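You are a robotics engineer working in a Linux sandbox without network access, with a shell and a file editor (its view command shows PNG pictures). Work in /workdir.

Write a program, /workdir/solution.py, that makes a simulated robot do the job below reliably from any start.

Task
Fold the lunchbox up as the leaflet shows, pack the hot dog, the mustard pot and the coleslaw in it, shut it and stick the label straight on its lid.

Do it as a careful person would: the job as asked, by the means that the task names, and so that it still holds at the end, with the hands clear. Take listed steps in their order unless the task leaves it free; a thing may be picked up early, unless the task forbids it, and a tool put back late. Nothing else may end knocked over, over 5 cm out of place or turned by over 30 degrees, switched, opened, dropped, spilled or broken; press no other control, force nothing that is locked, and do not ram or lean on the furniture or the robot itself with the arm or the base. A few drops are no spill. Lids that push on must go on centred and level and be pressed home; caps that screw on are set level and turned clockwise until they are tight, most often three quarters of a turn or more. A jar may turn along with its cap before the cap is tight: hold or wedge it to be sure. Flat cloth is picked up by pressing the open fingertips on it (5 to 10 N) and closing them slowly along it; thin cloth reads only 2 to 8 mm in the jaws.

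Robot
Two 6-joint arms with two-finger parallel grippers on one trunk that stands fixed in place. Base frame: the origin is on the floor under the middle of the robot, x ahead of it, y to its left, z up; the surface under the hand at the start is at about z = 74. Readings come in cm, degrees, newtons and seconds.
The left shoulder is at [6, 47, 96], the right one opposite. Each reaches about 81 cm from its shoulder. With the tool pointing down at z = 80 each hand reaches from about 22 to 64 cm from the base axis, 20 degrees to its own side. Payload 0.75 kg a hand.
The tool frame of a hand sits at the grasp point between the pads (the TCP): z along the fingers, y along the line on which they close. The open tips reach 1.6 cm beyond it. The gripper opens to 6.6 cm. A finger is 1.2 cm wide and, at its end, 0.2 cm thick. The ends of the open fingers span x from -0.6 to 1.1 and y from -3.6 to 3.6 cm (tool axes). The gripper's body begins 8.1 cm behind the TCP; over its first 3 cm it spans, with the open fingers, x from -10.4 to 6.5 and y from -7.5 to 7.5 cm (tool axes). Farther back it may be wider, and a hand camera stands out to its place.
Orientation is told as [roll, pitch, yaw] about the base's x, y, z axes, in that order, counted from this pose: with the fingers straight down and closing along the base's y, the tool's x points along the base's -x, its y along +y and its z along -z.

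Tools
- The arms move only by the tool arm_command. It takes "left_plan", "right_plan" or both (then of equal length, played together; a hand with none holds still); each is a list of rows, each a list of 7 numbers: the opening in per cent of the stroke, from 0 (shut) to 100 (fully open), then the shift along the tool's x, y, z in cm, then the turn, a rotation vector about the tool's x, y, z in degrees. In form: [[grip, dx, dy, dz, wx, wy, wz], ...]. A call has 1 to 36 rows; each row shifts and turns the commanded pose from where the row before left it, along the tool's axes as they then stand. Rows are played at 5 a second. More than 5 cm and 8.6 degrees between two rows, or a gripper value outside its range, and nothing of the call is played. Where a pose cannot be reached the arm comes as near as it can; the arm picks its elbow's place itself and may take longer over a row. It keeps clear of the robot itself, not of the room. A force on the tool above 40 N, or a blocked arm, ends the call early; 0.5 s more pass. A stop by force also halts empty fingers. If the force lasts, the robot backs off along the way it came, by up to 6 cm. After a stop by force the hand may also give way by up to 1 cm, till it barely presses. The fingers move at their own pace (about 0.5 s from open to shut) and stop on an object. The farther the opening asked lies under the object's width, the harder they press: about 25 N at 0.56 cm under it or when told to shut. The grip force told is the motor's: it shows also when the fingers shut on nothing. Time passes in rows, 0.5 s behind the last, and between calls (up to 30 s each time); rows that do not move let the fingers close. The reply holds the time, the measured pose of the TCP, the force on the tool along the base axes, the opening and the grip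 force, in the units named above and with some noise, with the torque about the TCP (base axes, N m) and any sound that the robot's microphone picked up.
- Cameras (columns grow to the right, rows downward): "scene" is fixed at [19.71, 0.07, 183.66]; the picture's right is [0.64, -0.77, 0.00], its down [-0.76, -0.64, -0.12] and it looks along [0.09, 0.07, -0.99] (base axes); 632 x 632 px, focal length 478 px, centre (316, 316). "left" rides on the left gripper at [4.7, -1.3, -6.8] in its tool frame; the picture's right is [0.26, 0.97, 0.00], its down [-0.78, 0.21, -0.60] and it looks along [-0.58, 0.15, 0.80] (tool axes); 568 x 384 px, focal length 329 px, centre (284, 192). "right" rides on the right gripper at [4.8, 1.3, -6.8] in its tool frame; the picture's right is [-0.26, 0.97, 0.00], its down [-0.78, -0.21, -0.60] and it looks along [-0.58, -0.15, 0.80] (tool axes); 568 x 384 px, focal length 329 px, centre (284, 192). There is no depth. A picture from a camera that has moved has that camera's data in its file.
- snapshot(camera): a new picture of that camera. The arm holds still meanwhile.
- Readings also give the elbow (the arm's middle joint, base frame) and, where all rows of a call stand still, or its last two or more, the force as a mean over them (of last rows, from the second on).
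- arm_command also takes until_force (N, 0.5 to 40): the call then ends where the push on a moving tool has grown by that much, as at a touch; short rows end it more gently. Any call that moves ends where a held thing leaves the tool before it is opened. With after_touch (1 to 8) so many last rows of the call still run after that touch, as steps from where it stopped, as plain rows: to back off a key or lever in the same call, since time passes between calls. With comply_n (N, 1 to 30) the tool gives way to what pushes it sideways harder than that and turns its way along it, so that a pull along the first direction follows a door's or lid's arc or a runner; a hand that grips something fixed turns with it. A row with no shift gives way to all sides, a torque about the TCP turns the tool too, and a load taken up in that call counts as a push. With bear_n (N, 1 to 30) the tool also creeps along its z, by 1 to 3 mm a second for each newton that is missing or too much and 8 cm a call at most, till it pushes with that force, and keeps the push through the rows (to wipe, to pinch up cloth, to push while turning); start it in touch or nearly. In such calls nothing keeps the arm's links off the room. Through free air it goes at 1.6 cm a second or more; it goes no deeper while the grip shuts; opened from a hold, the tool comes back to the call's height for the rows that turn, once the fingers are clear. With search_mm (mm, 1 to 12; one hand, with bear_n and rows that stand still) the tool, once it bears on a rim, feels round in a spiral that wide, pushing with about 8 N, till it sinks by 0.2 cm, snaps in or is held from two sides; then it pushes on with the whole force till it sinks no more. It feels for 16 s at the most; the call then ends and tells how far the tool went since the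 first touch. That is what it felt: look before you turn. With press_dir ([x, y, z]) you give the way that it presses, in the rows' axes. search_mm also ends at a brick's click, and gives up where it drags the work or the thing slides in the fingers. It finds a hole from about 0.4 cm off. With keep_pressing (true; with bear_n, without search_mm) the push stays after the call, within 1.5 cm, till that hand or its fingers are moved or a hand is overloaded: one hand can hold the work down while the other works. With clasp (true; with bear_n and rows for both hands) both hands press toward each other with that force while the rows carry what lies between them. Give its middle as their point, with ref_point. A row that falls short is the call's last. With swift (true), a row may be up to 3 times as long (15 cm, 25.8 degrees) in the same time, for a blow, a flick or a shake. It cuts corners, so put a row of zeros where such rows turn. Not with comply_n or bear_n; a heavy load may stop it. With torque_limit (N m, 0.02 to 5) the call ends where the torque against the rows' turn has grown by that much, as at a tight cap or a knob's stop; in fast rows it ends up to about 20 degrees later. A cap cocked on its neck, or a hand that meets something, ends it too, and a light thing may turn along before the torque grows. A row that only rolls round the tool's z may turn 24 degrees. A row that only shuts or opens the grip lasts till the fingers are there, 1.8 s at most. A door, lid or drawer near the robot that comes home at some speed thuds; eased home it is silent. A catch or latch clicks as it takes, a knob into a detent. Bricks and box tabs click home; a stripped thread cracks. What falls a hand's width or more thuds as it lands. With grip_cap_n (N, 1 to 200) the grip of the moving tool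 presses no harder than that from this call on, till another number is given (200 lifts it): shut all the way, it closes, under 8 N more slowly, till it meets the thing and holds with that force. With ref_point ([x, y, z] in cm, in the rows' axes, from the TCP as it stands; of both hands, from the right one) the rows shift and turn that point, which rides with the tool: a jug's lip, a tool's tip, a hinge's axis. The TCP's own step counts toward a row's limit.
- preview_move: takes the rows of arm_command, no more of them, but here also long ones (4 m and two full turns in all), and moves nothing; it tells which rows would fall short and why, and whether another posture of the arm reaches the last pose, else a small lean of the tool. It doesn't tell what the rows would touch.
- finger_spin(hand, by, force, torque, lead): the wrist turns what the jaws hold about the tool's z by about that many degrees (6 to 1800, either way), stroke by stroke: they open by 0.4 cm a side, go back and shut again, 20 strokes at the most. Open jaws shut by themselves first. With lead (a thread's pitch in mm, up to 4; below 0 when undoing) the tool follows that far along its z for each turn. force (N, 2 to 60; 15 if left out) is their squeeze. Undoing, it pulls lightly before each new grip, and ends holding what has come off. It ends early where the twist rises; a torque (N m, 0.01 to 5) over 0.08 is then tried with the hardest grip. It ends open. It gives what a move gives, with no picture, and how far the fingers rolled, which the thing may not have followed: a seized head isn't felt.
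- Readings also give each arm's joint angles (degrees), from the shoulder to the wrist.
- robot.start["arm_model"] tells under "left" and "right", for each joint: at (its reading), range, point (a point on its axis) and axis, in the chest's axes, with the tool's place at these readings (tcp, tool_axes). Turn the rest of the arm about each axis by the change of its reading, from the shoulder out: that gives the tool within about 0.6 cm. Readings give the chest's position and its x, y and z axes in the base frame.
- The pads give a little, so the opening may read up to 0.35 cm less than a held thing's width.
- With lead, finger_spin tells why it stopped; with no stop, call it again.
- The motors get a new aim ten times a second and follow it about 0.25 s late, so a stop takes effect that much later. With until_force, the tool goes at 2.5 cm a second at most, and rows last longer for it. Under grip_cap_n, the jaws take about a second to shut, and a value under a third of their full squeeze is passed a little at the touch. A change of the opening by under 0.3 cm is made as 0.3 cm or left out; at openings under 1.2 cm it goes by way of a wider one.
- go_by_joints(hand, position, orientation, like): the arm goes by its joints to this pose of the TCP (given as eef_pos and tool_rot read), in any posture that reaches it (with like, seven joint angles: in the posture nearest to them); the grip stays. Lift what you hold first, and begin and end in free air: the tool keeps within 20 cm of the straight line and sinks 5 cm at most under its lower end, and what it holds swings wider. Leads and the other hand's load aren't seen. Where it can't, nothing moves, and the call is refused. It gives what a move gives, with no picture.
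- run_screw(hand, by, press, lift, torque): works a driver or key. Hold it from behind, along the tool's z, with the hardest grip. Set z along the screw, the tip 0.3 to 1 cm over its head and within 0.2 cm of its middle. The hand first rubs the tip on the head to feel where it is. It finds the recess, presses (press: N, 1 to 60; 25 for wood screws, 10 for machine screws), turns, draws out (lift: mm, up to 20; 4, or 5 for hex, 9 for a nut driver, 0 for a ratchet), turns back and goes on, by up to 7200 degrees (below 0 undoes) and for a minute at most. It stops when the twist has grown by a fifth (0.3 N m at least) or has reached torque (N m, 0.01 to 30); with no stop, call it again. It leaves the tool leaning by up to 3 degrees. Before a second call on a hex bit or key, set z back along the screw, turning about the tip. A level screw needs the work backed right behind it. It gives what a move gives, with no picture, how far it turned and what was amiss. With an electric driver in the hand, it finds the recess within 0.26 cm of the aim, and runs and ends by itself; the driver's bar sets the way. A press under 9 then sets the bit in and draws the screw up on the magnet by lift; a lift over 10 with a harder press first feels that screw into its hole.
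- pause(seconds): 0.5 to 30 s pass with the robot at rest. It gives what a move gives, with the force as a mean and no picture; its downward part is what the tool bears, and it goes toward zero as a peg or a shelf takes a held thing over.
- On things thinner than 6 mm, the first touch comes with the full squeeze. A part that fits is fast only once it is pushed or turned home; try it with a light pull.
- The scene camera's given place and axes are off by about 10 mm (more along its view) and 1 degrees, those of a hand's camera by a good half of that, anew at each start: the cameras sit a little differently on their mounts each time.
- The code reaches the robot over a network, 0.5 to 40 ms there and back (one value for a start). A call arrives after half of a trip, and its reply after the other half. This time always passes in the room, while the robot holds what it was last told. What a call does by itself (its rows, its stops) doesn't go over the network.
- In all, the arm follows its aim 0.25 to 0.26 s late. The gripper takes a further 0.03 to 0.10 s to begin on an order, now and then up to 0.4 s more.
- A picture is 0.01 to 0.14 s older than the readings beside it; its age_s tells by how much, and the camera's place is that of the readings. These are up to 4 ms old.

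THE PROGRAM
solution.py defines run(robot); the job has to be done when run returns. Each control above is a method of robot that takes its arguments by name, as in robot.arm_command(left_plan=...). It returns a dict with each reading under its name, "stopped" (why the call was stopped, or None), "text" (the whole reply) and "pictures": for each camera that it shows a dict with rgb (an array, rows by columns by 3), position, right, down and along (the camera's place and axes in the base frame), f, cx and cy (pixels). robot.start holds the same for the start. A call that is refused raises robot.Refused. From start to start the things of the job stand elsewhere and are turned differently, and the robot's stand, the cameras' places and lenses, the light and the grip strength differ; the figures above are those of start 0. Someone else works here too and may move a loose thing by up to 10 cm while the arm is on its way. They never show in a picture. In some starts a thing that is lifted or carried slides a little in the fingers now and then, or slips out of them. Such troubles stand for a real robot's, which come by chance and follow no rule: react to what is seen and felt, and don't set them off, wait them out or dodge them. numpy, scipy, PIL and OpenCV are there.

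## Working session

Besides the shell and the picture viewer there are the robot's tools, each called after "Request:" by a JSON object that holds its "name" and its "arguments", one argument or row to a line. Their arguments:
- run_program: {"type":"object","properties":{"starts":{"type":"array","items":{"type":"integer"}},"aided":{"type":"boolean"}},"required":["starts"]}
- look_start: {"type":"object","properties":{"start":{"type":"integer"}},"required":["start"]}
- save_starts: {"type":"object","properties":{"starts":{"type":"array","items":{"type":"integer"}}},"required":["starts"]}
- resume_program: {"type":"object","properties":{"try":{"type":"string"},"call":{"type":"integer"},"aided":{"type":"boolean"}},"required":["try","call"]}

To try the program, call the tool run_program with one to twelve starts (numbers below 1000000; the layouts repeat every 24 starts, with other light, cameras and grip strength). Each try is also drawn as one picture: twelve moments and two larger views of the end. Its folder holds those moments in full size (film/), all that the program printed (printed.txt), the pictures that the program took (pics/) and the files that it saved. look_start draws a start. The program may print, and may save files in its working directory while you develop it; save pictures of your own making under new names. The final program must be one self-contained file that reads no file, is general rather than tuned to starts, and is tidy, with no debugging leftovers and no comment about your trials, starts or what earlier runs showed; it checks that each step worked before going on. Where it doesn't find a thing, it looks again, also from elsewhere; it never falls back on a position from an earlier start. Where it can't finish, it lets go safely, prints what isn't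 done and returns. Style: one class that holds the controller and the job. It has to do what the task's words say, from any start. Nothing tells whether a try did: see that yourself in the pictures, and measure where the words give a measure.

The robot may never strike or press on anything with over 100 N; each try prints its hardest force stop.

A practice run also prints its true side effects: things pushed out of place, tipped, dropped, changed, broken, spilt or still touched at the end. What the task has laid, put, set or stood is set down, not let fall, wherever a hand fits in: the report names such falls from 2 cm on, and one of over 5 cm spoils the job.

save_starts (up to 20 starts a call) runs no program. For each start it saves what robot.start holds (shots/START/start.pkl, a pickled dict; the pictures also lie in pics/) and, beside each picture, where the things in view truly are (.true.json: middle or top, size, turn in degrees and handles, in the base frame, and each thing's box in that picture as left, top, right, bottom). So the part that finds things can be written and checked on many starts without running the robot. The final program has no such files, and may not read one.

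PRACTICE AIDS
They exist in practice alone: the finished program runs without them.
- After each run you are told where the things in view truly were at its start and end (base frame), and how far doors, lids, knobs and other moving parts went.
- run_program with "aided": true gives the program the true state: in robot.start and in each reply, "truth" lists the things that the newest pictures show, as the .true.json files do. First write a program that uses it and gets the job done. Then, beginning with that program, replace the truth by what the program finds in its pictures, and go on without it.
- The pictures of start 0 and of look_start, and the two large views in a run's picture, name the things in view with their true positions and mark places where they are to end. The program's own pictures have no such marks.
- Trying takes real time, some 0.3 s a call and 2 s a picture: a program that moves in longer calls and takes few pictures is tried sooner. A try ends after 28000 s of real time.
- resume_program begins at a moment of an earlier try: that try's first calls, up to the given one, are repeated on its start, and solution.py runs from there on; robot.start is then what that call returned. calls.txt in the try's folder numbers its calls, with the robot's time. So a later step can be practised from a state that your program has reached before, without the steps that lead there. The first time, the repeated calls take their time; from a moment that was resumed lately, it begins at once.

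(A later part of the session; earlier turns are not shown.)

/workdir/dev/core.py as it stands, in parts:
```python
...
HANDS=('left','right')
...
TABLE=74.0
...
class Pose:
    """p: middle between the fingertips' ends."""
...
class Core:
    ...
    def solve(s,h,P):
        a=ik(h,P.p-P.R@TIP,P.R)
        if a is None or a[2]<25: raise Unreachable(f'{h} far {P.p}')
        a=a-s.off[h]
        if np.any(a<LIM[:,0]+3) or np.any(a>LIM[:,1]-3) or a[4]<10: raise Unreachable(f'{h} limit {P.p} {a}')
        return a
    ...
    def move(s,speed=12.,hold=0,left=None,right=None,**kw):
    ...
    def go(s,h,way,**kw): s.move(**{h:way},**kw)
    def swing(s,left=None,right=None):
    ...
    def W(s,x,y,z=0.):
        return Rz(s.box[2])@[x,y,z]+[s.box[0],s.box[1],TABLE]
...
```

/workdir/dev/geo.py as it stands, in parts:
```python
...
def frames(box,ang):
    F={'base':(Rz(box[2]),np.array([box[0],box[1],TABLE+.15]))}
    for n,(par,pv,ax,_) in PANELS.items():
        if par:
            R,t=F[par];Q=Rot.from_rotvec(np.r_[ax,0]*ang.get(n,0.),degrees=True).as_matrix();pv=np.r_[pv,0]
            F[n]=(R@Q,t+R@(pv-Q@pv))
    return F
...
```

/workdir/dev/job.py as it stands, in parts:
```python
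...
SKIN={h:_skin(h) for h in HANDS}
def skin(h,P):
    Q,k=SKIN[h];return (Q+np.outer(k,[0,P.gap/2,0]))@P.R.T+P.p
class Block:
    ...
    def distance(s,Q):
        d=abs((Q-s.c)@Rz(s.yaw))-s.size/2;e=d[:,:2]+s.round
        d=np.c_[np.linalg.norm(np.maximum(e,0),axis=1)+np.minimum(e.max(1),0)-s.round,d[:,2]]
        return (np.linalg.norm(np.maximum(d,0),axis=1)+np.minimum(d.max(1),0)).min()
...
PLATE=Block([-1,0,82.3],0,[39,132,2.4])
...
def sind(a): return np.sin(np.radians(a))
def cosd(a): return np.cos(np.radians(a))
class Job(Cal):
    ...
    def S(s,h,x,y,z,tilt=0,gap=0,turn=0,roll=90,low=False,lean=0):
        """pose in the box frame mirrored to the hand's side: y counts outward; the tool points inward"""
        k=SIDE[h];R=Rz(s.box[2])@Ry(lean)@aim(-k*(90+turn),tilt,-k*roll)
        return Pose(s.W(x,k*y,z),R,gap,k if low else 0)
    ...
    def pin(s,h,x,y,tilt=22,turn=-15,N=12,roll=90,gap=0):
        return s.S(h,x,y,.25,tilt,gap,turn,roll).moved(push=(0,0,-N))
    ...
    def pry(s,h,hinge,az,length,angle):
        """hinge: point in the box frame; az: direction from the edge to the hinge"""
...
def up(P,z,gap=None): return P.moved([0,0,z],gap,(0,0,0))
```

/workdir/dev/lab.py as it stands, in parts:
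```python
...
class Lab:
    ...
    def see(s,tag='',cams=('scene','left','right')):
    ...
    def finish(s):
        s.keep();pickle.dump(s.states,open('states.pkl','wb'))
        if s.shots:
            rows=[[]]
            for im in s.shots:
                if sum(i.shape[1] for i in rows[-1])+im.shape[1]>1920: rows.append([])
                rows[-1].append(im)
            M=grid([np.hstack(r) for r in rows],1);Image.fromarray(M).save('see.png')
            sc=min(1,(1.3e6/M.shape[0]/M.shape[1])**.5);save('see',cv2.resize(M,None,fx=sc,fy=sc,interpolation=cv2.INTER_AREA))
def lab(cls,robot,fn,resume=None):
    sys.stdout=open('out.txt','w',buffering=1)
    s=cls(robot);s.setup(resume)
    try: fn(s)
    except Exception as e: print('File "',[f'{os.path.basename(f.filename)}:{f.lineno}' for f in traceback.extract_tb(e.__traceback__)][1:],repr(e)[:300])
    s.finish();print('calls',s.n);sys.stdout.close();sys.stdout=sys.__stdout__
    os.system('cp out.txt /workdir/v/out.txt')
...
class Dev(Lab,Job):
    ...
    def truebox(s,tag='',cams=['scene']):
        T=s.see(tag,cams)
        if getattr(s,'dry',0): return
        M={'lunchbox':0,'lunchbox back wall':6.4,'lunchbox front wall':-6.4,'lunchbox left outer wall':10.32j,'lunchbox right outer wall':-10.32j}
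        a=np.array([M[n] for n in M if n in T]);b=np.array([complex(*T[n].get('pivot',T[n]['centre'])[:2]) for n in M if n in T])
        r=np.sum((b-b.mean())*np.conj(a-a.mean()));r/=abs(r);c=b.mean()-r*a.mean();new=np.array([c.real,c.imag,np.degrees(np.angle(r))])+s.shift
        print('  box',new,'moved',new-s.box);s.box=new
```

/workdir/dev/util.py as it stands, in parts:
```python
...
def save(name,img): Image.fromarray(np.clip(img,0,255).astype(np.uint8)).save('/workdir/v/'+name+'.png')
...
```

View /workdir/v/see.png

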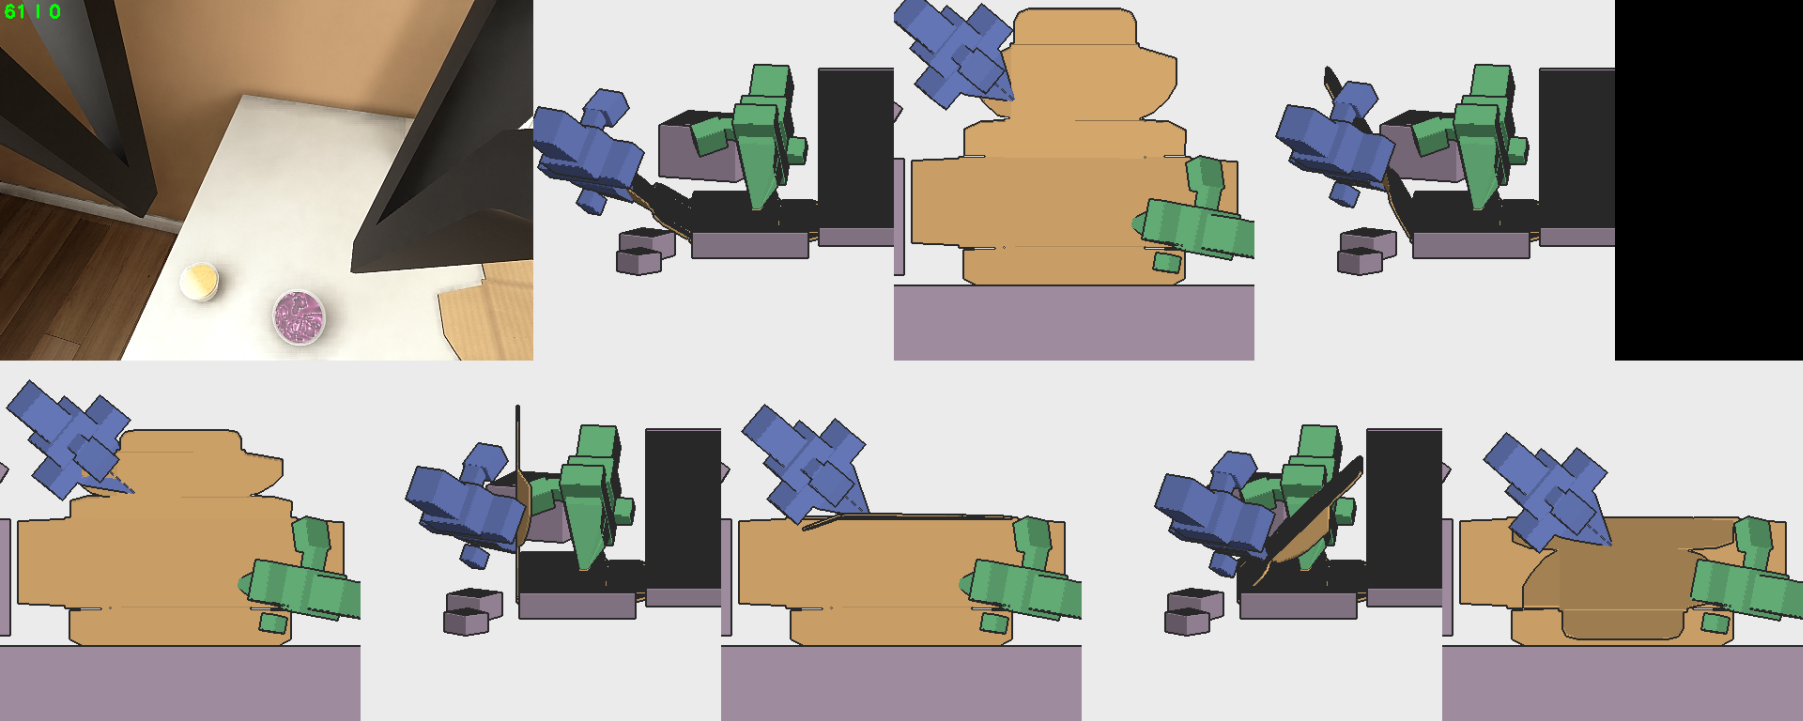

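```bash
cd /workdir; cat > dev/opt.py <<'E'
from lab import *
class Off(Job):
    def __init__(s,box): s.box=np.array(box,float);s.off={h:np.zeros(6) for h in HANDS}
_EQ={n:ConvexHull(np.array(p[3])).equations for n,p in PANELS.items()}
def panel_gap(s,h,P,ang,skip=(),body=0):
    """distance from hand skin (beyond `body` cm behind the tips) to each panel"""
    Q=skin(h,P)[SKIN[h][0][:,2]<=-body];o={}
    for n,(R,t) in frames(s.box,ang).items():
        if n in skip: continue
        q=(Q-t)@R;d=np.maximum((q[:,:2]@_EQ[n][:,:2].T+_EQ[n][:,2]).max(1),0);o[n]=np.hypot(d,q[:,2]).min()-.15
    B=skin(h,P)[SKIN[h][0][:,2]<=-5];o['table']=B[:,2].min()-TABLE;o['plate']=PLATE.distance(B)
    return o
def search(s,h,cases,tilts,turns,rolls,body=5,top=6,skip=()):
    out=[]
    for o in itertools.product(tilts,turns,rolls):
        w=(9,'')
        for (x,y,z,gap),ang in cases:
            P=s.S(h,x,y,z,o[0],gap,o[1],o[2])
            try: s.solve(h,P)
            except Unreachable: w=(-1,'reach');break
            w=min(w,min((round(float(v),1),k) for k,v in panel_gap(s,h,P,ang,skip,body).items()))
            if w[0]<.3: break
        out.append((w,o))
    for w,o in sorted(out,reverse=True)[:top]: print(w,o,end='; ')
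    print()
E
cd dev; python3 - <<'E'
from opt import *
s=Off([30,7,0])
for x,y in((-3,9),(0,9.5),(-5,9),(2,12)):
    print(x,y);search(s,'right',[((x,y,.3,0),{'B':t}) for t in range(70,141,3)],(35,40,45,50,55),range(-45,46,15),range(-180,180,20))
for t,r,y in((30,9.5,9),(60,7,8),(90,5.5,7),(90,5.5,2),(115,5.5,0),(136,5.5,0)):
    print(t,y);search(s,'left',[((6.4+r*cosd(t)+.3*sind(t),y,r*sind(t)+.2,0),{'B':t,'lW':20})],(40,50,60,70),range(10,61,15),range(-180,180,30),body=7,top=5)
E
```

```text
-3 9
(0.2, 'rW') (50, 15, 80); (0.2, 'rW') (50, -15, 120); (0.2, 'rW') (45, 15, 160); (0.2, 'rW') (45, 15, 120); (0.2, 'rW') (45, 15, 20); (0.2, 'rW') (45, 15, -120); 
0 9.5
(0.2, 'rW') (55, 0, 40); (0.2, 'rW') (50, 15, 140); (0.2, 'rW') (50, 15, 80); (0.2, 'rW') (50, 0, -40); (0.2, 'rW') (50, -15, 60); (0.2, 'rW') (50, -15, 40); 
-5 9
(0.2, 'rW') (55, 15, 40); (0.2, 'rW') (50, 30, 20); (0.2, 'rW') (50, 15, 20); (0.2, 'rW') (50, 15, 0); (0.2, 'rW') (50, 0, 60); (0.2, 'rW') (45, 45, 0); 
2 12
(0.5, 'rBE') (55, 0, 40); (0.2, 'rW') (55, -15, 40); (0.2, 'rW') (55, -45, 40); (0.2, 'rW') (50, 15, 80); (0.2, 'rW') (50, 15, -60); (0.2, 'rW') (50, 0, 100); 
30 9
(1.4, 'lW') (60, 25, 150); (1.4, 'lW') (60, 25, 0); (1.4, 'lW') (50, 25, -180); (1.3, 'table') (70, 10, -90); (1.3, 'lW') (70, 10, 90); 
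60 8
(1.9, 'Lid') (70, 55, -30); (1.8, 'lW') (70, 40, -30); (1.3, 'T') (70, 55, 0); (1.2, 'lW') (70, 55, 60); (1.2, 'Lid') (70, 55, 90); 
90 7
(3.6, 'table') (70, 55, 30); (3.5, 'lW') (60, 55, -120); (3.5, 'Lid') (60, 55, 60); (3.4, 'lW') (60, 55, 90); (3.2, 'lW') (60, 55, -60); 
90 2
(3.2, 'Lid') (70, 55, 30); (2.7, 'table') (70, 55, 0); (2.5, 'table') (60, 55, -180); (2.3, 'table') (70, 55, -30); (2.3, 'lW') (60, 55, 0); 
115 0
(4.6, 'Lid') (50, 55, 150); (4.3, 'lW') (50, 55, -90); (4.3, 'Lid') (50, 55, 30); (4.3, 'Lid') (50, 55, -150); (4.3, 'B') (60, 55, 30); 
136 0
(5.9, 'B') (40, 55, -90); (5.7, 'B') (40, 55, 0); (5.7, 'B') (40, 55, -180); (5.6, 'Lid') (40, 55, 150); (5.5, 'Lid') (40, 55, 120); 
```

```bash
cd /workdir; cat > solution.py <<'E'
import sys; sys.path.insert(0,'/workdir/dev')
from lab import *
def exp(s):
    h,o='left','right';P=s.pin(o,20,5,28)
    s.swing(left=s.S(h,20,15.3,4,6,6.6,low=True),right=up(P,3))
    s.go(o,[up(P,0),P],speed=6);s.truebox();s.shots.pop()
    ok=s.pry(h,(20,9.2),-90,5.35,40);s.truebox();s.shots.pop()
    assert ok
    Q=s.pin(o,-3,9,45,turn=-10,N=15)
    def arc(t):
        f=lambda *v:np.interp(t,[0,30,60,90,115,140],v);r=f(12.5,9.5,7,5.7,5.5,5)
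        return s.S(h,6.4+r*cosd(t)+.3*sind(t),f(12.8,9,8,3,0,0),r*sind(t)+.2,f(46,60,68,62,55,45),turn=f(15,25,45,55,55,55),roll=f(0,0,-20,0,0,0))
    s.swing(left=s.S(h,20,17,4,46,turn=15,roll=0),right=up(P,2))
    s.move(left=[s.S(h,19.7,15.7,.3,46,turn=15,roll=0)],right=[up(Q,2),up(Q,0),Q]);s.go(h,arc(0),speed=4);s.see('0',[h])
    for T in((10,20,30),(40,50,60),(70,80,90),(100,110,118)):
        s.go(h,[arc(t) for t in T],speed=5);s.truebox(str(T[-1]))
        assert getattr(s,'dry',0) or s.T['lunchbox back wall']['now']>15
    Q2=s.pin(o,-3,16,45,turn=-10,N=15)
    s.go(o,[up(Q,.6),up(Q2,.6),Q2],speed=8);s.truebox('hop')
    s.go(h,[arc(t) for t in(128,138)],speed=5);s.truebox('138')
def run(robot): lab(Dev,robot,exp,('020_start5',48))
E
python3 dev/dry.py 5
```

```text
dry ok, 33 s, calls 73
```

Request:
{"name": "resume_program", "arguments": {
  "try": "020_start5",
  "call": 48,
  "aided": true
}}

```text
start 5: the program ran to its end; ended at 98 s after 9 calls; force stops 0; side effects: lunch box lid is still touched; picture: runs/028_start5/film.png
truly, at the start (base frame, cm): lunchbox middle [28.4, 3.4, 74.1], turned -85.0 degrees; hot dog middle [28.0, 33.9, 75.8], turned -180.0 degrees; lunchbox inside top [28.8, 3.4, 74.3], turned -85.0 degrees; mustard pot middle [44.0, 47.1, 75.3], turned 131.0 degrees; coleslaw middle [42.8, 35.3, 75.7], turned 57.0 degrees; label middle [31.0, -33.8, 81.5], turned -111.0 degrees; lunchbox right outer wall middle [29.6, -10.1, 74.1], turned to 0.0 degrees (shut 90.0, open 0.0); lunchbox front wall middle [18.9, 2.6, 74.1], turned to 0.0 degrees (shut 90.0, open 0.0); lunchbox back wall middle [37.9, 4.2, 74.1], turned to -0.0 degrees (shut 90.0, open 0.0); lunchbox right wall top middle [29.9, -13.5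, 74.1], turned to 0.0 degrees (shut 90.0, open 0.0); lunchbox right front ear middle [20.1, -10.2, 74.1], turned to -0.0 degrees (shut 90.0, open 0.0); lunchbox right back ear middle [38.9, -8.6, 74.1], turned to 0.0 degrees (shut 90.0, open 0.0); lunchbox left inner wall middle [26.6, 23.7, 74.1], turned to 0.0 degrees (shut 90.0, open 0.0); lunchbox right inner wall middle [30.2, -16.9, 74.1], turned to 0.0 degrees (shut 90.0, open 0.0); lunchbox left back ear middle [36.7, 17.0, 74.1], turned to 0.0 degrees (shut 90.0, open 0.0); lunchbox left wall top middle [26.9, 20.3, 74.1], turned to 0.0 degrees (shut 90.0, open 0.0)
truly, at the end (base frame, cm): lunchbox middle [30.3, 6.3, 74.2], turned -90.0 degrees; hot dog middle [30.2, 44.8, 75.8], turned -180.0 degrees; lunchbox inside top [30.7, 6.3, 74.3], turned -90.0 degrees; mustard pot middle [44.0, 47.1, 75.3], turned 131.0 degrees; coleslaw middle [52.2, 44.5, 75.7], turned 58.0 degrees; label middle [31.0, -33.8, 81.5], turned -111.0 degrees; lunchbox left lid wing middle [49.4, 17.8, 74.4], turned to 6.0 degrees (shut 90.0, open 0.0); lunchbox right lid wing middle [49.3, -5.3, 74.2], turned to 0.1 degrees (shut 90.0, open 0.0); lunchbox lid middle [49.2, 6.3, 74.1], turned to 0.0 degrees (shut 90.0, open 0.0); lunchbox tuck flap middle [58.3, 6.3, 74.1], turned to 0.1 degrees (shut 90.0, open 0.0); lunchbox left back ear middle [39.7, 19.2, 74.2], turned to 0.0 degrees (shut 90.0, open 0.0); lunchbox back wall middle [39.8, 6.3, 74.1], turned to -0.0 degrees (shut 90.0, open 0.0); lunchbox right back ear middle [39.7, -6.5, 74.2], turned to 0.1 degrees (shut 90.0, open 0.0); lunchbox left outer wall middle [30.3, 19.8, 74.2], turned to -0.0 degrees (shut 90.0, open 0.0); lunchbox left wall top middle [30.3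, 23.3, 74.2], turned to 0.1 degrees (shut 90.0, open 0.0); lunchbox leaflet middle [71.8, 2.6, 88.3], turned -91.0 degrees
truly, parts that move: lunchbox right outer wall turns from 90 (shut) to 0 (open) degrees: 0 at the start, 0 to 0 on the way, 0 at the end; lunchbox front wall turns from 90 (shut) to 0 (open) degrees: 0 at the start, 0 to 0 on the way, 0 at the end; lunchbox back wall turns from 90 (shut) to 0 (open) degrees: -0 at the start, -0 to -0 on the way, -0 at the end; lunchbox right wall top turns from 90 (shut) to 0 (open) degrees: 0 at the start, 0 to 0.1 on the way, 0.1 at the end; lunchbox right front ear turns from 90 (shut) to 0 (open) degrees: -0 at the start, -0 to -0 on the way, 0 at the end; lunchbox right back ear turns from 90 (shut) to 0 (open) degrees: 0 at the start, 0 to 0.1 on the way, 0.1 at the end; lunchbox left inner wall turns from 90 (shut) to 0 (open) degrees: 0 at the start, 0 to 0 on the way, -0 at the end; lunchbox right inner wall turns from 90 (shut) to 0 (open) degrees: 0 at the start, 0 to 0 on the way, 0 at the end
```

```bash
cd /workdir; cat v/out.txt
```

```text
[49] 89.5 L(19.9 12.0 4.3) e(-1 1 -0) F(-14 8 1) g6.6 R(19.9 -5.1 3.2) e(-1 -1 -1) F(-16 -15 2) g0.0
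[50] 91.2 R(20.2 -4.9 0.3) e(2 1 0) F(6 5 14) g0.0
  SEE[51] : 30.3 6.3 74.2 y0 t0 
  box [30.25  6.57  0.15] moved [0.07 0.   0.28]
[52] 92.6 L(20.0 12.0 0.2) e(-0 1 1) F(4 -2 10) g6.6
[53] 94.0 L(20.0 12.3 0.1) e(-0 3 1) F(-4 8 12) g5.2
[54] 95.1 L(20.0 12.2 1.0) e(0 3 -3) F(-4 8 -8) g5.1
[55] 96.8 L(19.9 10.2 3.8) e(-1 -5 3) F(-2 2 -5) g5.0
PRY z0 -0.12 [-0.32 -0.33  0.55]
[56] 98.0 L(20.0 12.2 3.8) e(0 -0 0) F(15 -9 -4) g6.6
  SEE[57] : 30.3 6.3 74.2 y0 t0 lW=6
  box [30.25  6.6   0.05] moved [-0.01  0.03 -0.1 ]
File " ['solution.py:8'] AssertionError()
calls 57
```

View /workdir/v/see.png

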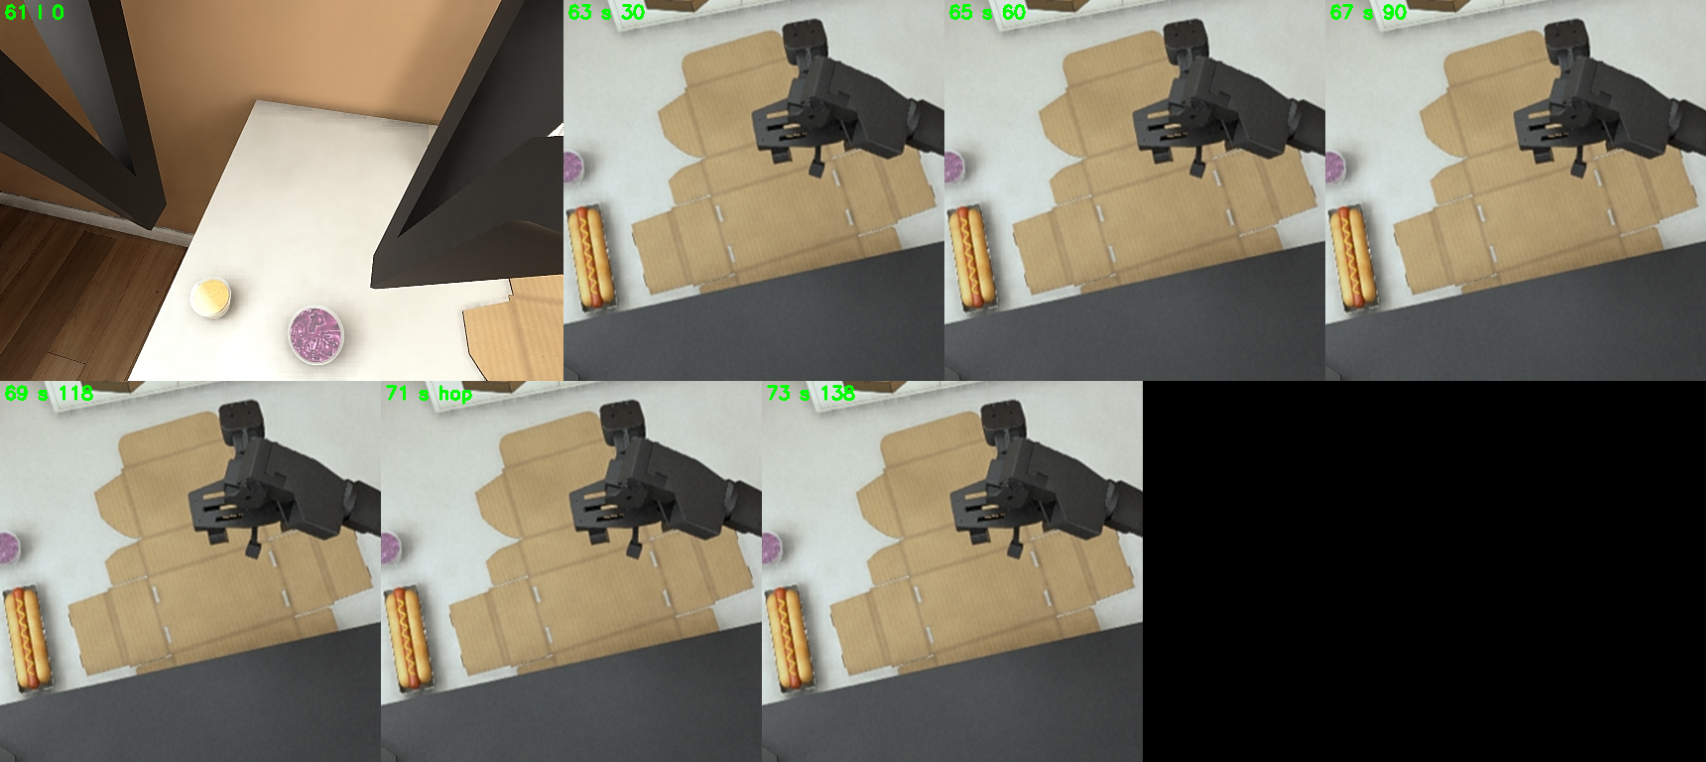

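```bash
cd /workdir; python3 - <<'E'
s=open('solution.py').read()
s=s.replace("""    s.swing(left=s.S(h,20,15.3,4,6,6.6,low=True),right=up(P,3))
    s.go(o,[up(P,0),P],speed=6);s.truebox();s.shots.pop()
""","").replace("('020_start5',48)","('028_start5',57)").replace("assert ok","assert getattr(s,'dry',0) or s.T['lunchbox left lid wing']['now']>10")
open('solution.py','w').write(s)
s=open('dev/lab.py').read()
s=s.replace("sc=min(1,(1.3e6/","sc=min(1,(.9e6/").replace("        if s.shots:\n","        save('see',np.zeros((8,8,3)))\n        if s.shots:\n")
open('dev/lab.py','w').write(s)
E
python3 dev/dry.py 5
```

```text
dry ok, 29 s, calls 79
```

Request:
{"name": "resume_program", "arguments": {
  "try": "028_start5",
  "call": 57,
  "aided": true
}}

```text
start 5: the program ran to its end; ended at 118 s after 12 calls; force stops 0; side effects: lunch box is still touched; picture: runs/029_start5/film.png
truly, at the start (base frame, cm): lunchbox middle [28.4, 3.4, 74.1], turned -85.0 degrees; hot dog middle [28.0, 33.9, 75.8], turned -180.0 degrees; lunchbox inside top [28.8, 3.4, 74.3], turned -85.0 degrees; mustard pot middle [44.0, 47.1, 75.3], turned 131.0 degrees; coleslaw middle [42.8, 35.3, 75.7], turned 57.0 degrees; label middle [31.0, -33.8, 81.5], turned -111.0 degrees; lunchbox right outer wall middle [29.6, -10.1, 74.1], turned to 0.0 degrees (shut 90.0, open 0.0); lunchbox front wall middle [18.9, 2.6, 74.1], turned to 0.0 degrees (shut 90.0, open 0.0); lunchbox back wall middle [37.9, 4.2, 74.1], turned to -0.0 degrees (shut 90.0, open 0.0); lunchbox right wall top middle [29.9, -13.5, 74.1], turned to 0.0 degrees (shut 90.0, open 0.0); lunchbox right front ear middle [20.1, -10.2, 74.1], turned to -0.0 degrees (shut 90.0, open 0.0); lunchbox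 right back ear middle [38.9, -8.6, 74.1], turned to 0.0 degrees (shut 90.0, open 0.0); lunchbox left inner wall middle [26.6, 23.7, 74.1], turned to 0.0 degrees (shut 90.0, open 0.0); lunchbox right inner wall middle [30.2, -16.9, 74.1], turned to 0.0 degrees (shut 90.0, open 0.0); lunchbox left back ear middle [36.7, 17.0, 74.1], turned to 0.0 degrees (shut 90.0, open 0.0); lunchbox left wall top middle [26.9, 20.3, 74.1], turned to 0.0 degrees (shut 90.0, open 0.0)
truly, at the end (base frame, cm): lunchbox middle [30.5, 6.2, 74.1], turned -92.0 degrees; hot dog middle [30.2, 44.8, 75.8], turned -180.0 degrees; lunchbox inside top [30.9, 6.2, 74.3], turned -92.0 degrees; coleslaw middle [52.2, 44.5, 75.7], turned 58.0 degrees; label middle [31.0, -33.8, 81.5], turned -111.0 degrees; lunchbox right outer wall middle [30.0, -7.3, 74.2], turned to 0.7 degrees (shut 90.0, open 0.0); lunchbox left lid wing middle [50.0, 16.6, 75.5], turned to 33.8 degrees (shut 90.0, open 0.0); lunchbox right front ear middle [20.6, -6.3, 74.2], turned to 0.5 degrees (shut 90.0, open 0.0); lunchbox right wall top middle [29.9, -10.8, 74.2], turned to 0.1 degrees (shut 90.0, open 0.0); lunchbox left back ear middle [40.4, 18.7, 74.2], turned to 0.0 degrees (shut 90.0, open 0.0); lunchbox right inner wall middle [29.8, -14.2, 74.3], turned to 0.0 degrees (shut 90.0, open 0.0); lunchbox front wall middle [21.0, 6.6, 74.2], turned to 0.0 degrees (shut 90.0, open 0.0); lunchbox right back ear middle [39.5, -7.0, 74.2], turned to 0.1 degrees (shut 90.0, open 0.0); lunchbox lid middle [49.5, 5.5, 74.2], turned to -0.1 degrees (shut 90.0, open 0.0); lunchbox back wall middle [40.1, 5.9, 74.2], turned to 0.1 degrees (shut 90.0, open 0.0); lunchbox left outer wall middle [31.0, 19.7, 74.2], turned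 to -0.0 degrees (shut 90.0, open 0.0)
truly, parts that move: lunchbox right outer wall turns from 90 (shut) to 0 (open) degrees: 0 at the start, 0 to 0.7 on the way, 0.7 at the end; lunchbox front wall turns from 90 (shut) to 0 (open) degrees: 0 at the start, 0 to 0 on the way, 0 at the end; lunchbox back wall turns from 90 (shut) to 0 (open) degrees: -0 at the start, -0 to 0.1 on the way, 0.1 at the end; lunchbox right wall top turns from 90 (shut) to 0 (open) degrees: 0 at the start, 0 to 0.1 on the way, 0.1 at the end; lunchbox right front ear turns from 90 (shut) to 0 (open) degrees: -0 at the start, -0 to 0.5 on the way, 0.5 at the end; lunchbox right back ear turns from 90 (shut) to 0 (open) degrees: 0 at the start, 0 to 0.1 on the way, 0.1 at the end; lunchbox left inner wall turns from 90 (shut) to 0 (open) degrees: 0 at the start, 0 to 0 on the way, -0 at the end; lunchbox right inner wall turns from 90 (shut) to 0 (open) degrees: 0 at the start, 0 to 0 on the way, 0 at the end
```

```bash
cd /workdir; cat v/out.txt
```

```text
[58] 99.4 L(20.1 11.8 0.2) e(1 -2 1) F(2 -1 8) g6.6
[59] 100.7 L(20.1 12.1 0.2) e(1 1 1) F(-15 15 8) g5.2
[60] 101.9 L(20.1 11.9 1.3) e(1 1 0) F(-3 8 -7) g5.1
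[61] 103.6 L(20.1 10.6 3.7) e(1 -1 1) F(-1 3 -7) g5.0
PRY z0 -0.12 [-0.11 -0.09  0.12]
[62] 104.8 L(20.0 12.1 3.9) e(0 -1 1) F(16 -8 -5) g6.6
  SEE[63] : 30.3 6.3 74.2 y0 t0 lW=19.3
  box [30.25  6.6   0.05] moved [0. 0. 0.]
[64] 110.4 L(19.9 17.0 3.8) e(-1 0 -2) F(3 -1 2) g0.0 R(20.2 -5.1 2.6) e(2 -1 3) F(9 7 -7) g0.0
[65] 113.8 L(19.7 15.7 0.3) e(0 -0 -0) F(-8 3 5) g0.0 R(-2.9 -8.8 0.3) e(1 2 1) F(-2 -8 22) g0.0
[66] 115.1 L(19.5 14.2 0.2) e(6 14 0) F(6 12 10) g0.0
  SEE[67] 0: 30.3 6.3 74.1 y-1 t0 lW=20.3
[68] 117.5 L(14.9 9.0 4.9) e(1 0 -0) F(-11 3 5) g0.0
  SEE[69] 30: 30.5 6.2 74.1 y-2 t0 lW=33.8 rFE=0.5 rO=0.7
  box [30.45  6.49 -2.08] moved [ 0.21 -0.11 -2.13]
File " ['solution.py:15'] AssertionError()
calls 69
```

View /workdir/v/see.png

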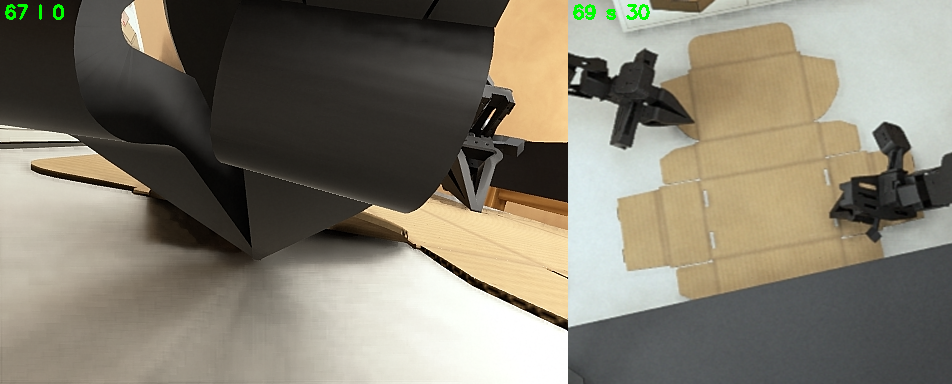

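```bash
cd /workdir; cat > solution.py <<'E'
import sys; sys.path.insert(0,'/workdir/dev')
from lab import *
def exp(s):
    h,o='left','right';P=s.goal[o];Q=s.pin(o,-3,9,45,turn=-10,N=15)
    def wing(t,b,d=1.3,gap=0,low=0):
        R,p=frames(s.box,{'B':t,'lW':b})['lW'];return Pose(R@[19.5,9.2+d,-.25*low]+p,R@aim(-90,90,-90),gap,low)
    under=lambda y,z:s.S(h,19.5,y,z,50,4,low=True)
    s.swing(left=under(16,3))
    s.go(h,[under(15.5,.1),under(13.2,.1),wing(0,40,3.8,4,1),wing(0,40,1.3,3,1),wing(0,40,1.3,.5,1)],speed=4);s.see('scoop',[h])
    s.go(h,wing(0,40),hold=2);print(s.last['left_finger_gap'],s.last['left_grip_force'])
    s.go(o,[up(P,0),up(P,2),up(Q,2),up(Q,0),Q])
    arc=lambda t:wing(t,np.interp(t,[0,50,110],[40,15,0]))
    for T in((10,20,30),(40,50,60,70,80,90),(100,110,118)):
        s.go(h,[arc(t) for t in T],speed=6);s.truebox(str(T[-1])) if 0 else s.see(str(T[-1]),['scene'])
        assert getattr(s,'dry',0) or s.T['lunchbox back wall']['now']>15
    Q2=s.pin(o,-3,16,45,turn=-10,N=15)
    s.go(o,[up(Q,.6),up(Q2,.6),Q2],speed=8)
    s.go(h,[arc(t) for t in(128,138)],speed=6);s.see('138',['scene'])
def run(robot): lab(Dev,robot,exp,('029_start5',63))
E
python3 dev/dry.py 5
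```

```text
File " ['solution.py:14', 'core.py:86', 'core.py:85', 'lab.py:76', 'core.py:64', 'core.py:48', 'core.py:45'] Unreachable('left limit [35.05 17.1  87.11] [ -17.12   35.93  131.41 -111.03   84.89  174.5 ]')
calls 72
```

```bash
cd /workdir/dev; python3 - <<'E'
from opt import *
s=Off([30,7,0]);h='left'
for roll in(-90,90):
  print(ik(h,s.S(h,20,12,2,6,roll=-roll).p,s.S(h,20,12,2,6,roll=-roll).R))
  for t in(0,30,60,90,120,138):
    R,p=frames(s.box,{'B':t,'lW':np.interp(t,[0,50,110],[40,15,0])})['lW'];P=Pose(R@[19.5,10.5,0]+p,R@aim(-90,90,roll),0)
    g=panel_gap(s,h,P,{'B':t},('lW','Lid'));print(roll,t,ik(h,P.p-P.R@TIP,P.R),min((round(v,1),k) for k,v in g.items()))
E
```

```text
[-30.49  46.7   76.38  -6.39  54.04 -26.87]
-90 0 [-16.83  48.09  91.23 -71.12  50.8   36.38] (np.float64(1.6), 'table')
-90 30 [ -15.13   39.59  110.67 -103.78   57.57   91.32] (np.float64(3.8), 'table')
-90 60 [ -14.46   37.36  121.15 -111.61   75.14  130.55] (np.float64(3.8), 'lBE')
-90 90 [ -15.76   35.92  130.42 -110.22   85.2   167.19] (np.float64(3.4), 'lBE')
-90 120 [ -18.54   38.43  138.47 -108.51   89.01 -152.94] (np.float64(3.2), 'lBE')
-90 138 [ -21.27   45.07  141.81 -111.13   92.49 -125.58] (np.float64(1.4), 'plate')
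[-30.49  46.7   76.38  -6.39  54.04 153.13]
90 0 [ -17.13   47.16   93.43  -72.29   50.22 -142.14] (np.float64(1.6), 'table')
90 30 [ -15.4    39.64  112.12 -104.95   57.81  -86.92] (np.float64(3.1), 'table')
90 60 [ -14.63   38.38  121.65 -112.14   75.65  -47.97] (np.float64(2.4), 'lI')
90 90 [ -15.76   37.58  129.92 -110.31   85.6   -11.71] (np.float64(2.0), 'lI')
90 120 [ -18.25   40.09  137.16 -108.23   89.14   27.39] (np.float64(0.7), 'lI')
90 138 [ -20.72   46.21  140.24 -110.6    92.28   54.04] (np.float64(0.0), 'lI')
```

```bash
cd /workdir; cat > solution.py <<'E'
import sys; sys.path.insert(0,'/workdir/dev')
from lab import *
def exp(s):
    h,o='left','right';P=s.goal[o];Q=s.pin(o,-3,9,45,turn=-10,N=15)
    def wing(t,b,d=1.3,gap=0,low=0):
        R,p=frames(s.box,{'B':t,'lW':b})['lW'];return Pose(R@[20+.21*d,9.2+d,-.25*low]+p,R@aim(-102,90,90),gap,-low)
    under=lambda y,z:Pose(s.W(21,y,z),wing(0,40).R,4,-1)
    s.swing(left=under(16,3))
    s.go(h,[under(15.5,.15),under(13.2,.15),wing(0,40,3.8,4,1),wing(0,40,1.3,3,1),wing(0,40,1.3,1.3,1)],speed=4);s.see('scoop',[h])
    s.go(h,wing(0,40),hold=2);print(s.last['left_finger_gap'],s.last['left_grip_force'])
    s.go(o,[up(P,0),up(P,2),up(Q,2),up(Q,0),Q])
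    arc=lambda t:wing(t,np.interp(t,[0,50,110],[40,15,0]))
    for T in((10,20,30),(40,50,60,70,80,90),(100,110,118)):
        s.go(h,[arc(t) for t in T],speed=6);s.see(str(T[-1]),['scene'])
        assert getattr(s,'dry',0) or s.T['lunchbox back wall']['now']>15
    Q2=s.pin(o,-3,16,45,turn=-10,N=15)
    s.go(o,[up(Q,.6),up(Q2,.6),Q2],speed=8)
    s.go(h,[arc(t) for t in(128,138)],speed=6);s.see('138',['scene'])
def run(robot): lab(Dev,robot,exp,('029_start5',63))
E
python3 dev/dry.py 5
```

```text
  CLEAR[77] left/rail/plate=0.0
dry ok, 31 s, calls 78
```

```bash
cd /workdir; python3 - <<'E'
s=open('solution.py').read()
s=s.replace("""    Q2=""","""        if T[-1]==90:
            s.box[0]+=8;Q=s.pin(o,-3,9,45,turn=-10,N=15);s.move(left=arc(90),right=Q,speed=4);s.truebox('dragged')
    Q2=""")
open('solution.py','w').write(s)
E
python3 dev/dry.py 5
```

```text
dry ok, 33 s, calls 80
```

Request:
{"name": "resume_program", "arguments": {
  "try": "029_start5",
  "call": 63,
  "aided": true
}}

```text
start 5: the program ran to its end; ended at 139 s after 17 calls; force stops 0; side effects: lunch box left dust is still touched; lunch box right side is still touched; picture: runs/030_start5/film.png
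truly, at the start (base frame, cm): lunchbox middle [28.4, 3.4, 74.1], turned -85.0 degrees; hot dog middle [28.0, 33.9, 75.8], turned -180.0 degrees; lunchbox inside top [28.8, 3.4, 74.3], turned -85.0 degrees; mustard pot middle [44.0, 47.1, 75.3], turned 131.0 degrees; coleslaw middle [42.8, 35.3, 75.7], turned 57.0 degrees; label middle [31.0, -33.8, 81.5], turned -111.0 degrees; lunchbox right outer wall middle [29.6, -10.1, 74.1], turned to 0.0 degrees (shut 90.0, open 0.0); lunchbox front wall middle [18.9, 2.6, 74.1], turned to 0.0 degrees (shut 90.0, open 0.0); lunchbox back wall middle [37.9, 4.2, 74.1], turned to -0.0 degrees (shut 90.0, open 0.0); lunchbox right wall top middle [29.9, -13.5, 74.1], turned to 0.0 degrees (shut 90.0, open 0.0); lunchbox right front ear middle [20.1, -10.2, 74.1], turned to -0.0 degrees (shut 90.0, open 0.0); lunchbox right back ear middle [38.9, -8.6, 74.1], turned to 0.0 degrees (shut 90.0, open 0.0); lunchbox left inner wall middle [26.6, 23.7, 74.1], turned to 0.0 degrees (shut 90.0, open 0.0); lunchbox right inner wall middle [30.2, -16.9, 74.1], turned to 0.0 degrees (shut 90.0, open 0.0); lunchbox left back ear middle [36.7, 17.0, 74.1], turned to 0.0 degrees (shut 90.0, open 0.0); lunchbox left wall top middle [26.9, 20.3, 74.1], turned to 0.0 degrees (shut 90.0, open 0.0)
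truly, at the end (base frame, cm): lunchbox middle [37.1, 6.6, 74.2], turned -92.0 degrees; hot dog middle [30.2, 44.8, 75.8], turned -180.0 degrees; lunchbox inside top [37.5, 6.6, 74.3], turned -92.0 degrees; mustard pot middle [44.0, 47.1, 75.3], turned 131.0 degrees; coleslaw middle [52.2, 44.5, 75.7], turned 58.0 degrees; label middle [31.0, -33.8, 81.5], turned -111.0 degrees; lunchbox left lid wing middle [34.7, 18.3, 82.9], turned to -1.1 degrees (shut 90.0, open 0.0); lunchbox right wall top middle [36.5, -10.3, 74.1], turned to 1.1 degrees (shut 90.0, open 0.0); lunchbox right outer wall middle [36.6, -6.8, 74.1], turned to -0.1 degrees (shut 90.0, open 0.0); lunchbox right inner wall middle [36.4, -13.8, 74.2], turned to 0.0 degrees (shut 90.0, open 0.0); lunchbox right front ear middle [27.2, -5.9, 74.2], turned to 0.9 degrees (shut 90.0, open 0.0); lunchbox right back ear middle [40.9, -6.4, 76.3], turned to 0.2 degrees (shut 90.0, open 0.0); lunchbox right lid wing middle [33.9, -4.8, 82.9], turned to -1.4 degrees (shut 90.0, open 0.0); lunchbox left outer wall middle [37.6, 20.1, 74.2], turned to 0.1 degrees (shut 90.0, open 0.0); lunchbox left back ear middle [41.8, 19.4, 76.3], turned to -0.1 degrees (shut 90.0, open 0.0); lunchbox left front ear middle [28.1, 19.8, 74.2], turned to 0.2 degrees (shut 90.0, open 0.0)
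truly, parts that move: lunchbox right outer wall turns from 90 (shut) to 0 (open) degrees: 0 at the start, -0.1 to 2.5 on the way, -0.1 at the end; lunchbox front wall turns from 90 (shut) to 0 (open) degrees: 0 at the start, 0 to 0.2 on the way, 0.2 at the end; lunchbox back wall turns from 90 (shut) to 0 (open) degrees: -0 at the start, -0 to 81.6 on the way, 81.6 at the end; lunchbox right wall top turns from 90 (shut) to 0 (open) degrees: 0 at the start, 0 to 1.1 on the way, 1.1 at the end; lunchbox right front ear turns from 90 (shut) to 0 (open) degrees: -0 at the start, -0 to 2.1 on the way, 0.9 at the end; lunchbox right back ear turns from 90 (shut) to 0 (open) degrees: 0 at the start, 0 to 0.8 on the way, 0.2 at the end; lunchbox left inner wall turns from 90 (shut) to 0 (open) degrees: 0 at the start, 0 to 0 on the way, -0 at the end; lunchbox right inner wall turns from 90 (shut) to 0 (open) degrees: 0 at the start, 0 to 0 on the way, 0 at the end
```

```bash
cd /workdir; cat v/out.txt
```

```text
[64] 112.6 L(20.3 14.5 4.1) e(-3 1 -2) F(5 -2 2) g4.0
[65] 113.5 L(20.7 14.8 4.3) e(-3 1 -3) F(-0 0 3) g4.0
[66] 117.5 L(20.4 10.3 1.1) e(1 4 -3) F(6 1 3) g1.3
  SEE[67] scoop: 30.3 6.3 74.2 y0 t0 lW=34.6
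[68] 118.7 L(20.3 10.4 0.9) e(1 2 -1) F(2 0 4) g0.2
0.2 21.1
[69] 122.8 R(-2.9 -8.8 0.4) e(1 2 1) F(-2 -5 18) g0.0
[70] 125.2 L(18.3 10.7 7.3) e(2 3 -3) F(12 -3 -10) g0.2
  SEE[71] 30: 30.2 6.4 74.5 y1 t2 B=20.8 Lid=8.9 lW=23.6 rFE=2.1 rBE=0.8 rO=2.5
[72] 129.4 L(6.8 10.7 14.2) e(5 3 2) F(10 1 -7) g0.2
  SEE[73] 90: 30.1 6.4 74.2 y1 t0 B=81.5 Lid=8.7 lW=5.5 rFE=1.4 rBE=0.8 rO=1.1
[74] 132.0 L(6.4 10.7 14.0) e(1 2 -0) F(-8 4 5) g0.2 R(-4.3 -8.3 0.3) e(-13 7 1) F(-16 -8 25) g0.0
  SEE[75] dragged: 36.9 6.9 74.2 y-4 t0 F=0.2 B=81.6 Lid=7.6 lW=9.6 rFE=1 rBE=0.8 rO=0.5
  box [36.84  7.14 -4.09] moved [-1.4   0.54 -4.14]
[76] 134.2 L(0.3 10.7 12.7) e(4 2 3) F(7 0 1) g0.2
  SEE[77] 118: 36.9 6.9 74.1 y-4 t0 Lid=6.4 lW=1.1 rFE=1 rBE=0.8 rO=0.5 rW=-4.7
[78] 137.0 R(-3.0 -15.9 0.3) e(0 1 1) F(-7 -8 26) g0.0
[79] 138.9 L(-4.1 10.2 9.7) e(-2 -3 2) F(2 -1 7) g0.2
  SEE[80] 138: 37.1 6.6 74.2 y-2 t0 lFE=0.2 lW=-1.1 rFE=0.9 rBE=0.2 rT=1.1 rW=-1.4
calls 80
```

View /workdir/v/see.png

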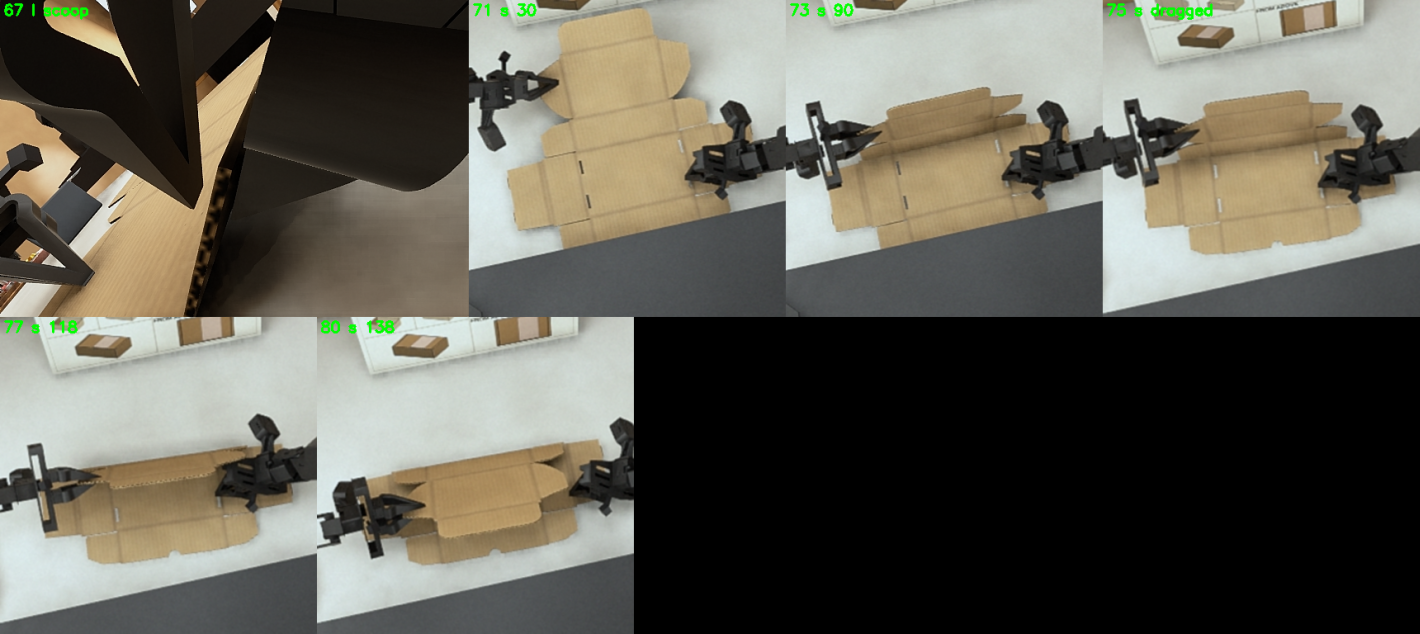

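```bash
cd /workdir/dev; python3 - <<'E'
from opt import *
s=Off([39,7,0])
for x,y in((1,7),(1,9)):
    print(x,y);search(s,'right',[((x,y,.3,0),{'B':78,'F':t}) for t in (90,115,140)],(20,30,40,50),range(-45,16,15),range(-180,180,20),top=10,body=3)
E
```

```text
1 7
(0.5, 'rFE') (40, 15, -140); (0.5, 'F') (30, 0, -100); (0.4, 'rW') (20, 0, -100); (0.4, 'rI') (50, 15, 100); (0.4, 'Lid') (40, 15, 0); (0.3, 'rW') (20, 15, -60); (0.3, 'F') (20, 0, -80); (0.2, 'rW') (40, 0, 80); (0.2, 'rW') (40, 0, -40); (0.2, 'rW') (30, 15, -140); 
1 9
(1.0, 'rFE') (40, 15, -160); (0.7, 'rBE') (20, 15, -60); (0.6, 'rFE') (40, 15, -140); (0.6, 'rFE') (40, 0, 100); (0.6, 'rFE') (30, 15, -140); (0.6, 'rBE') (50, 15, 20); (0.5, 'rW') (30, 15, 120); (0.5, 'F') (20, 0, -100); (0.4, 'rW') (40, 15, 100); (0.4, 'rW') (40, 15, 0); 
```

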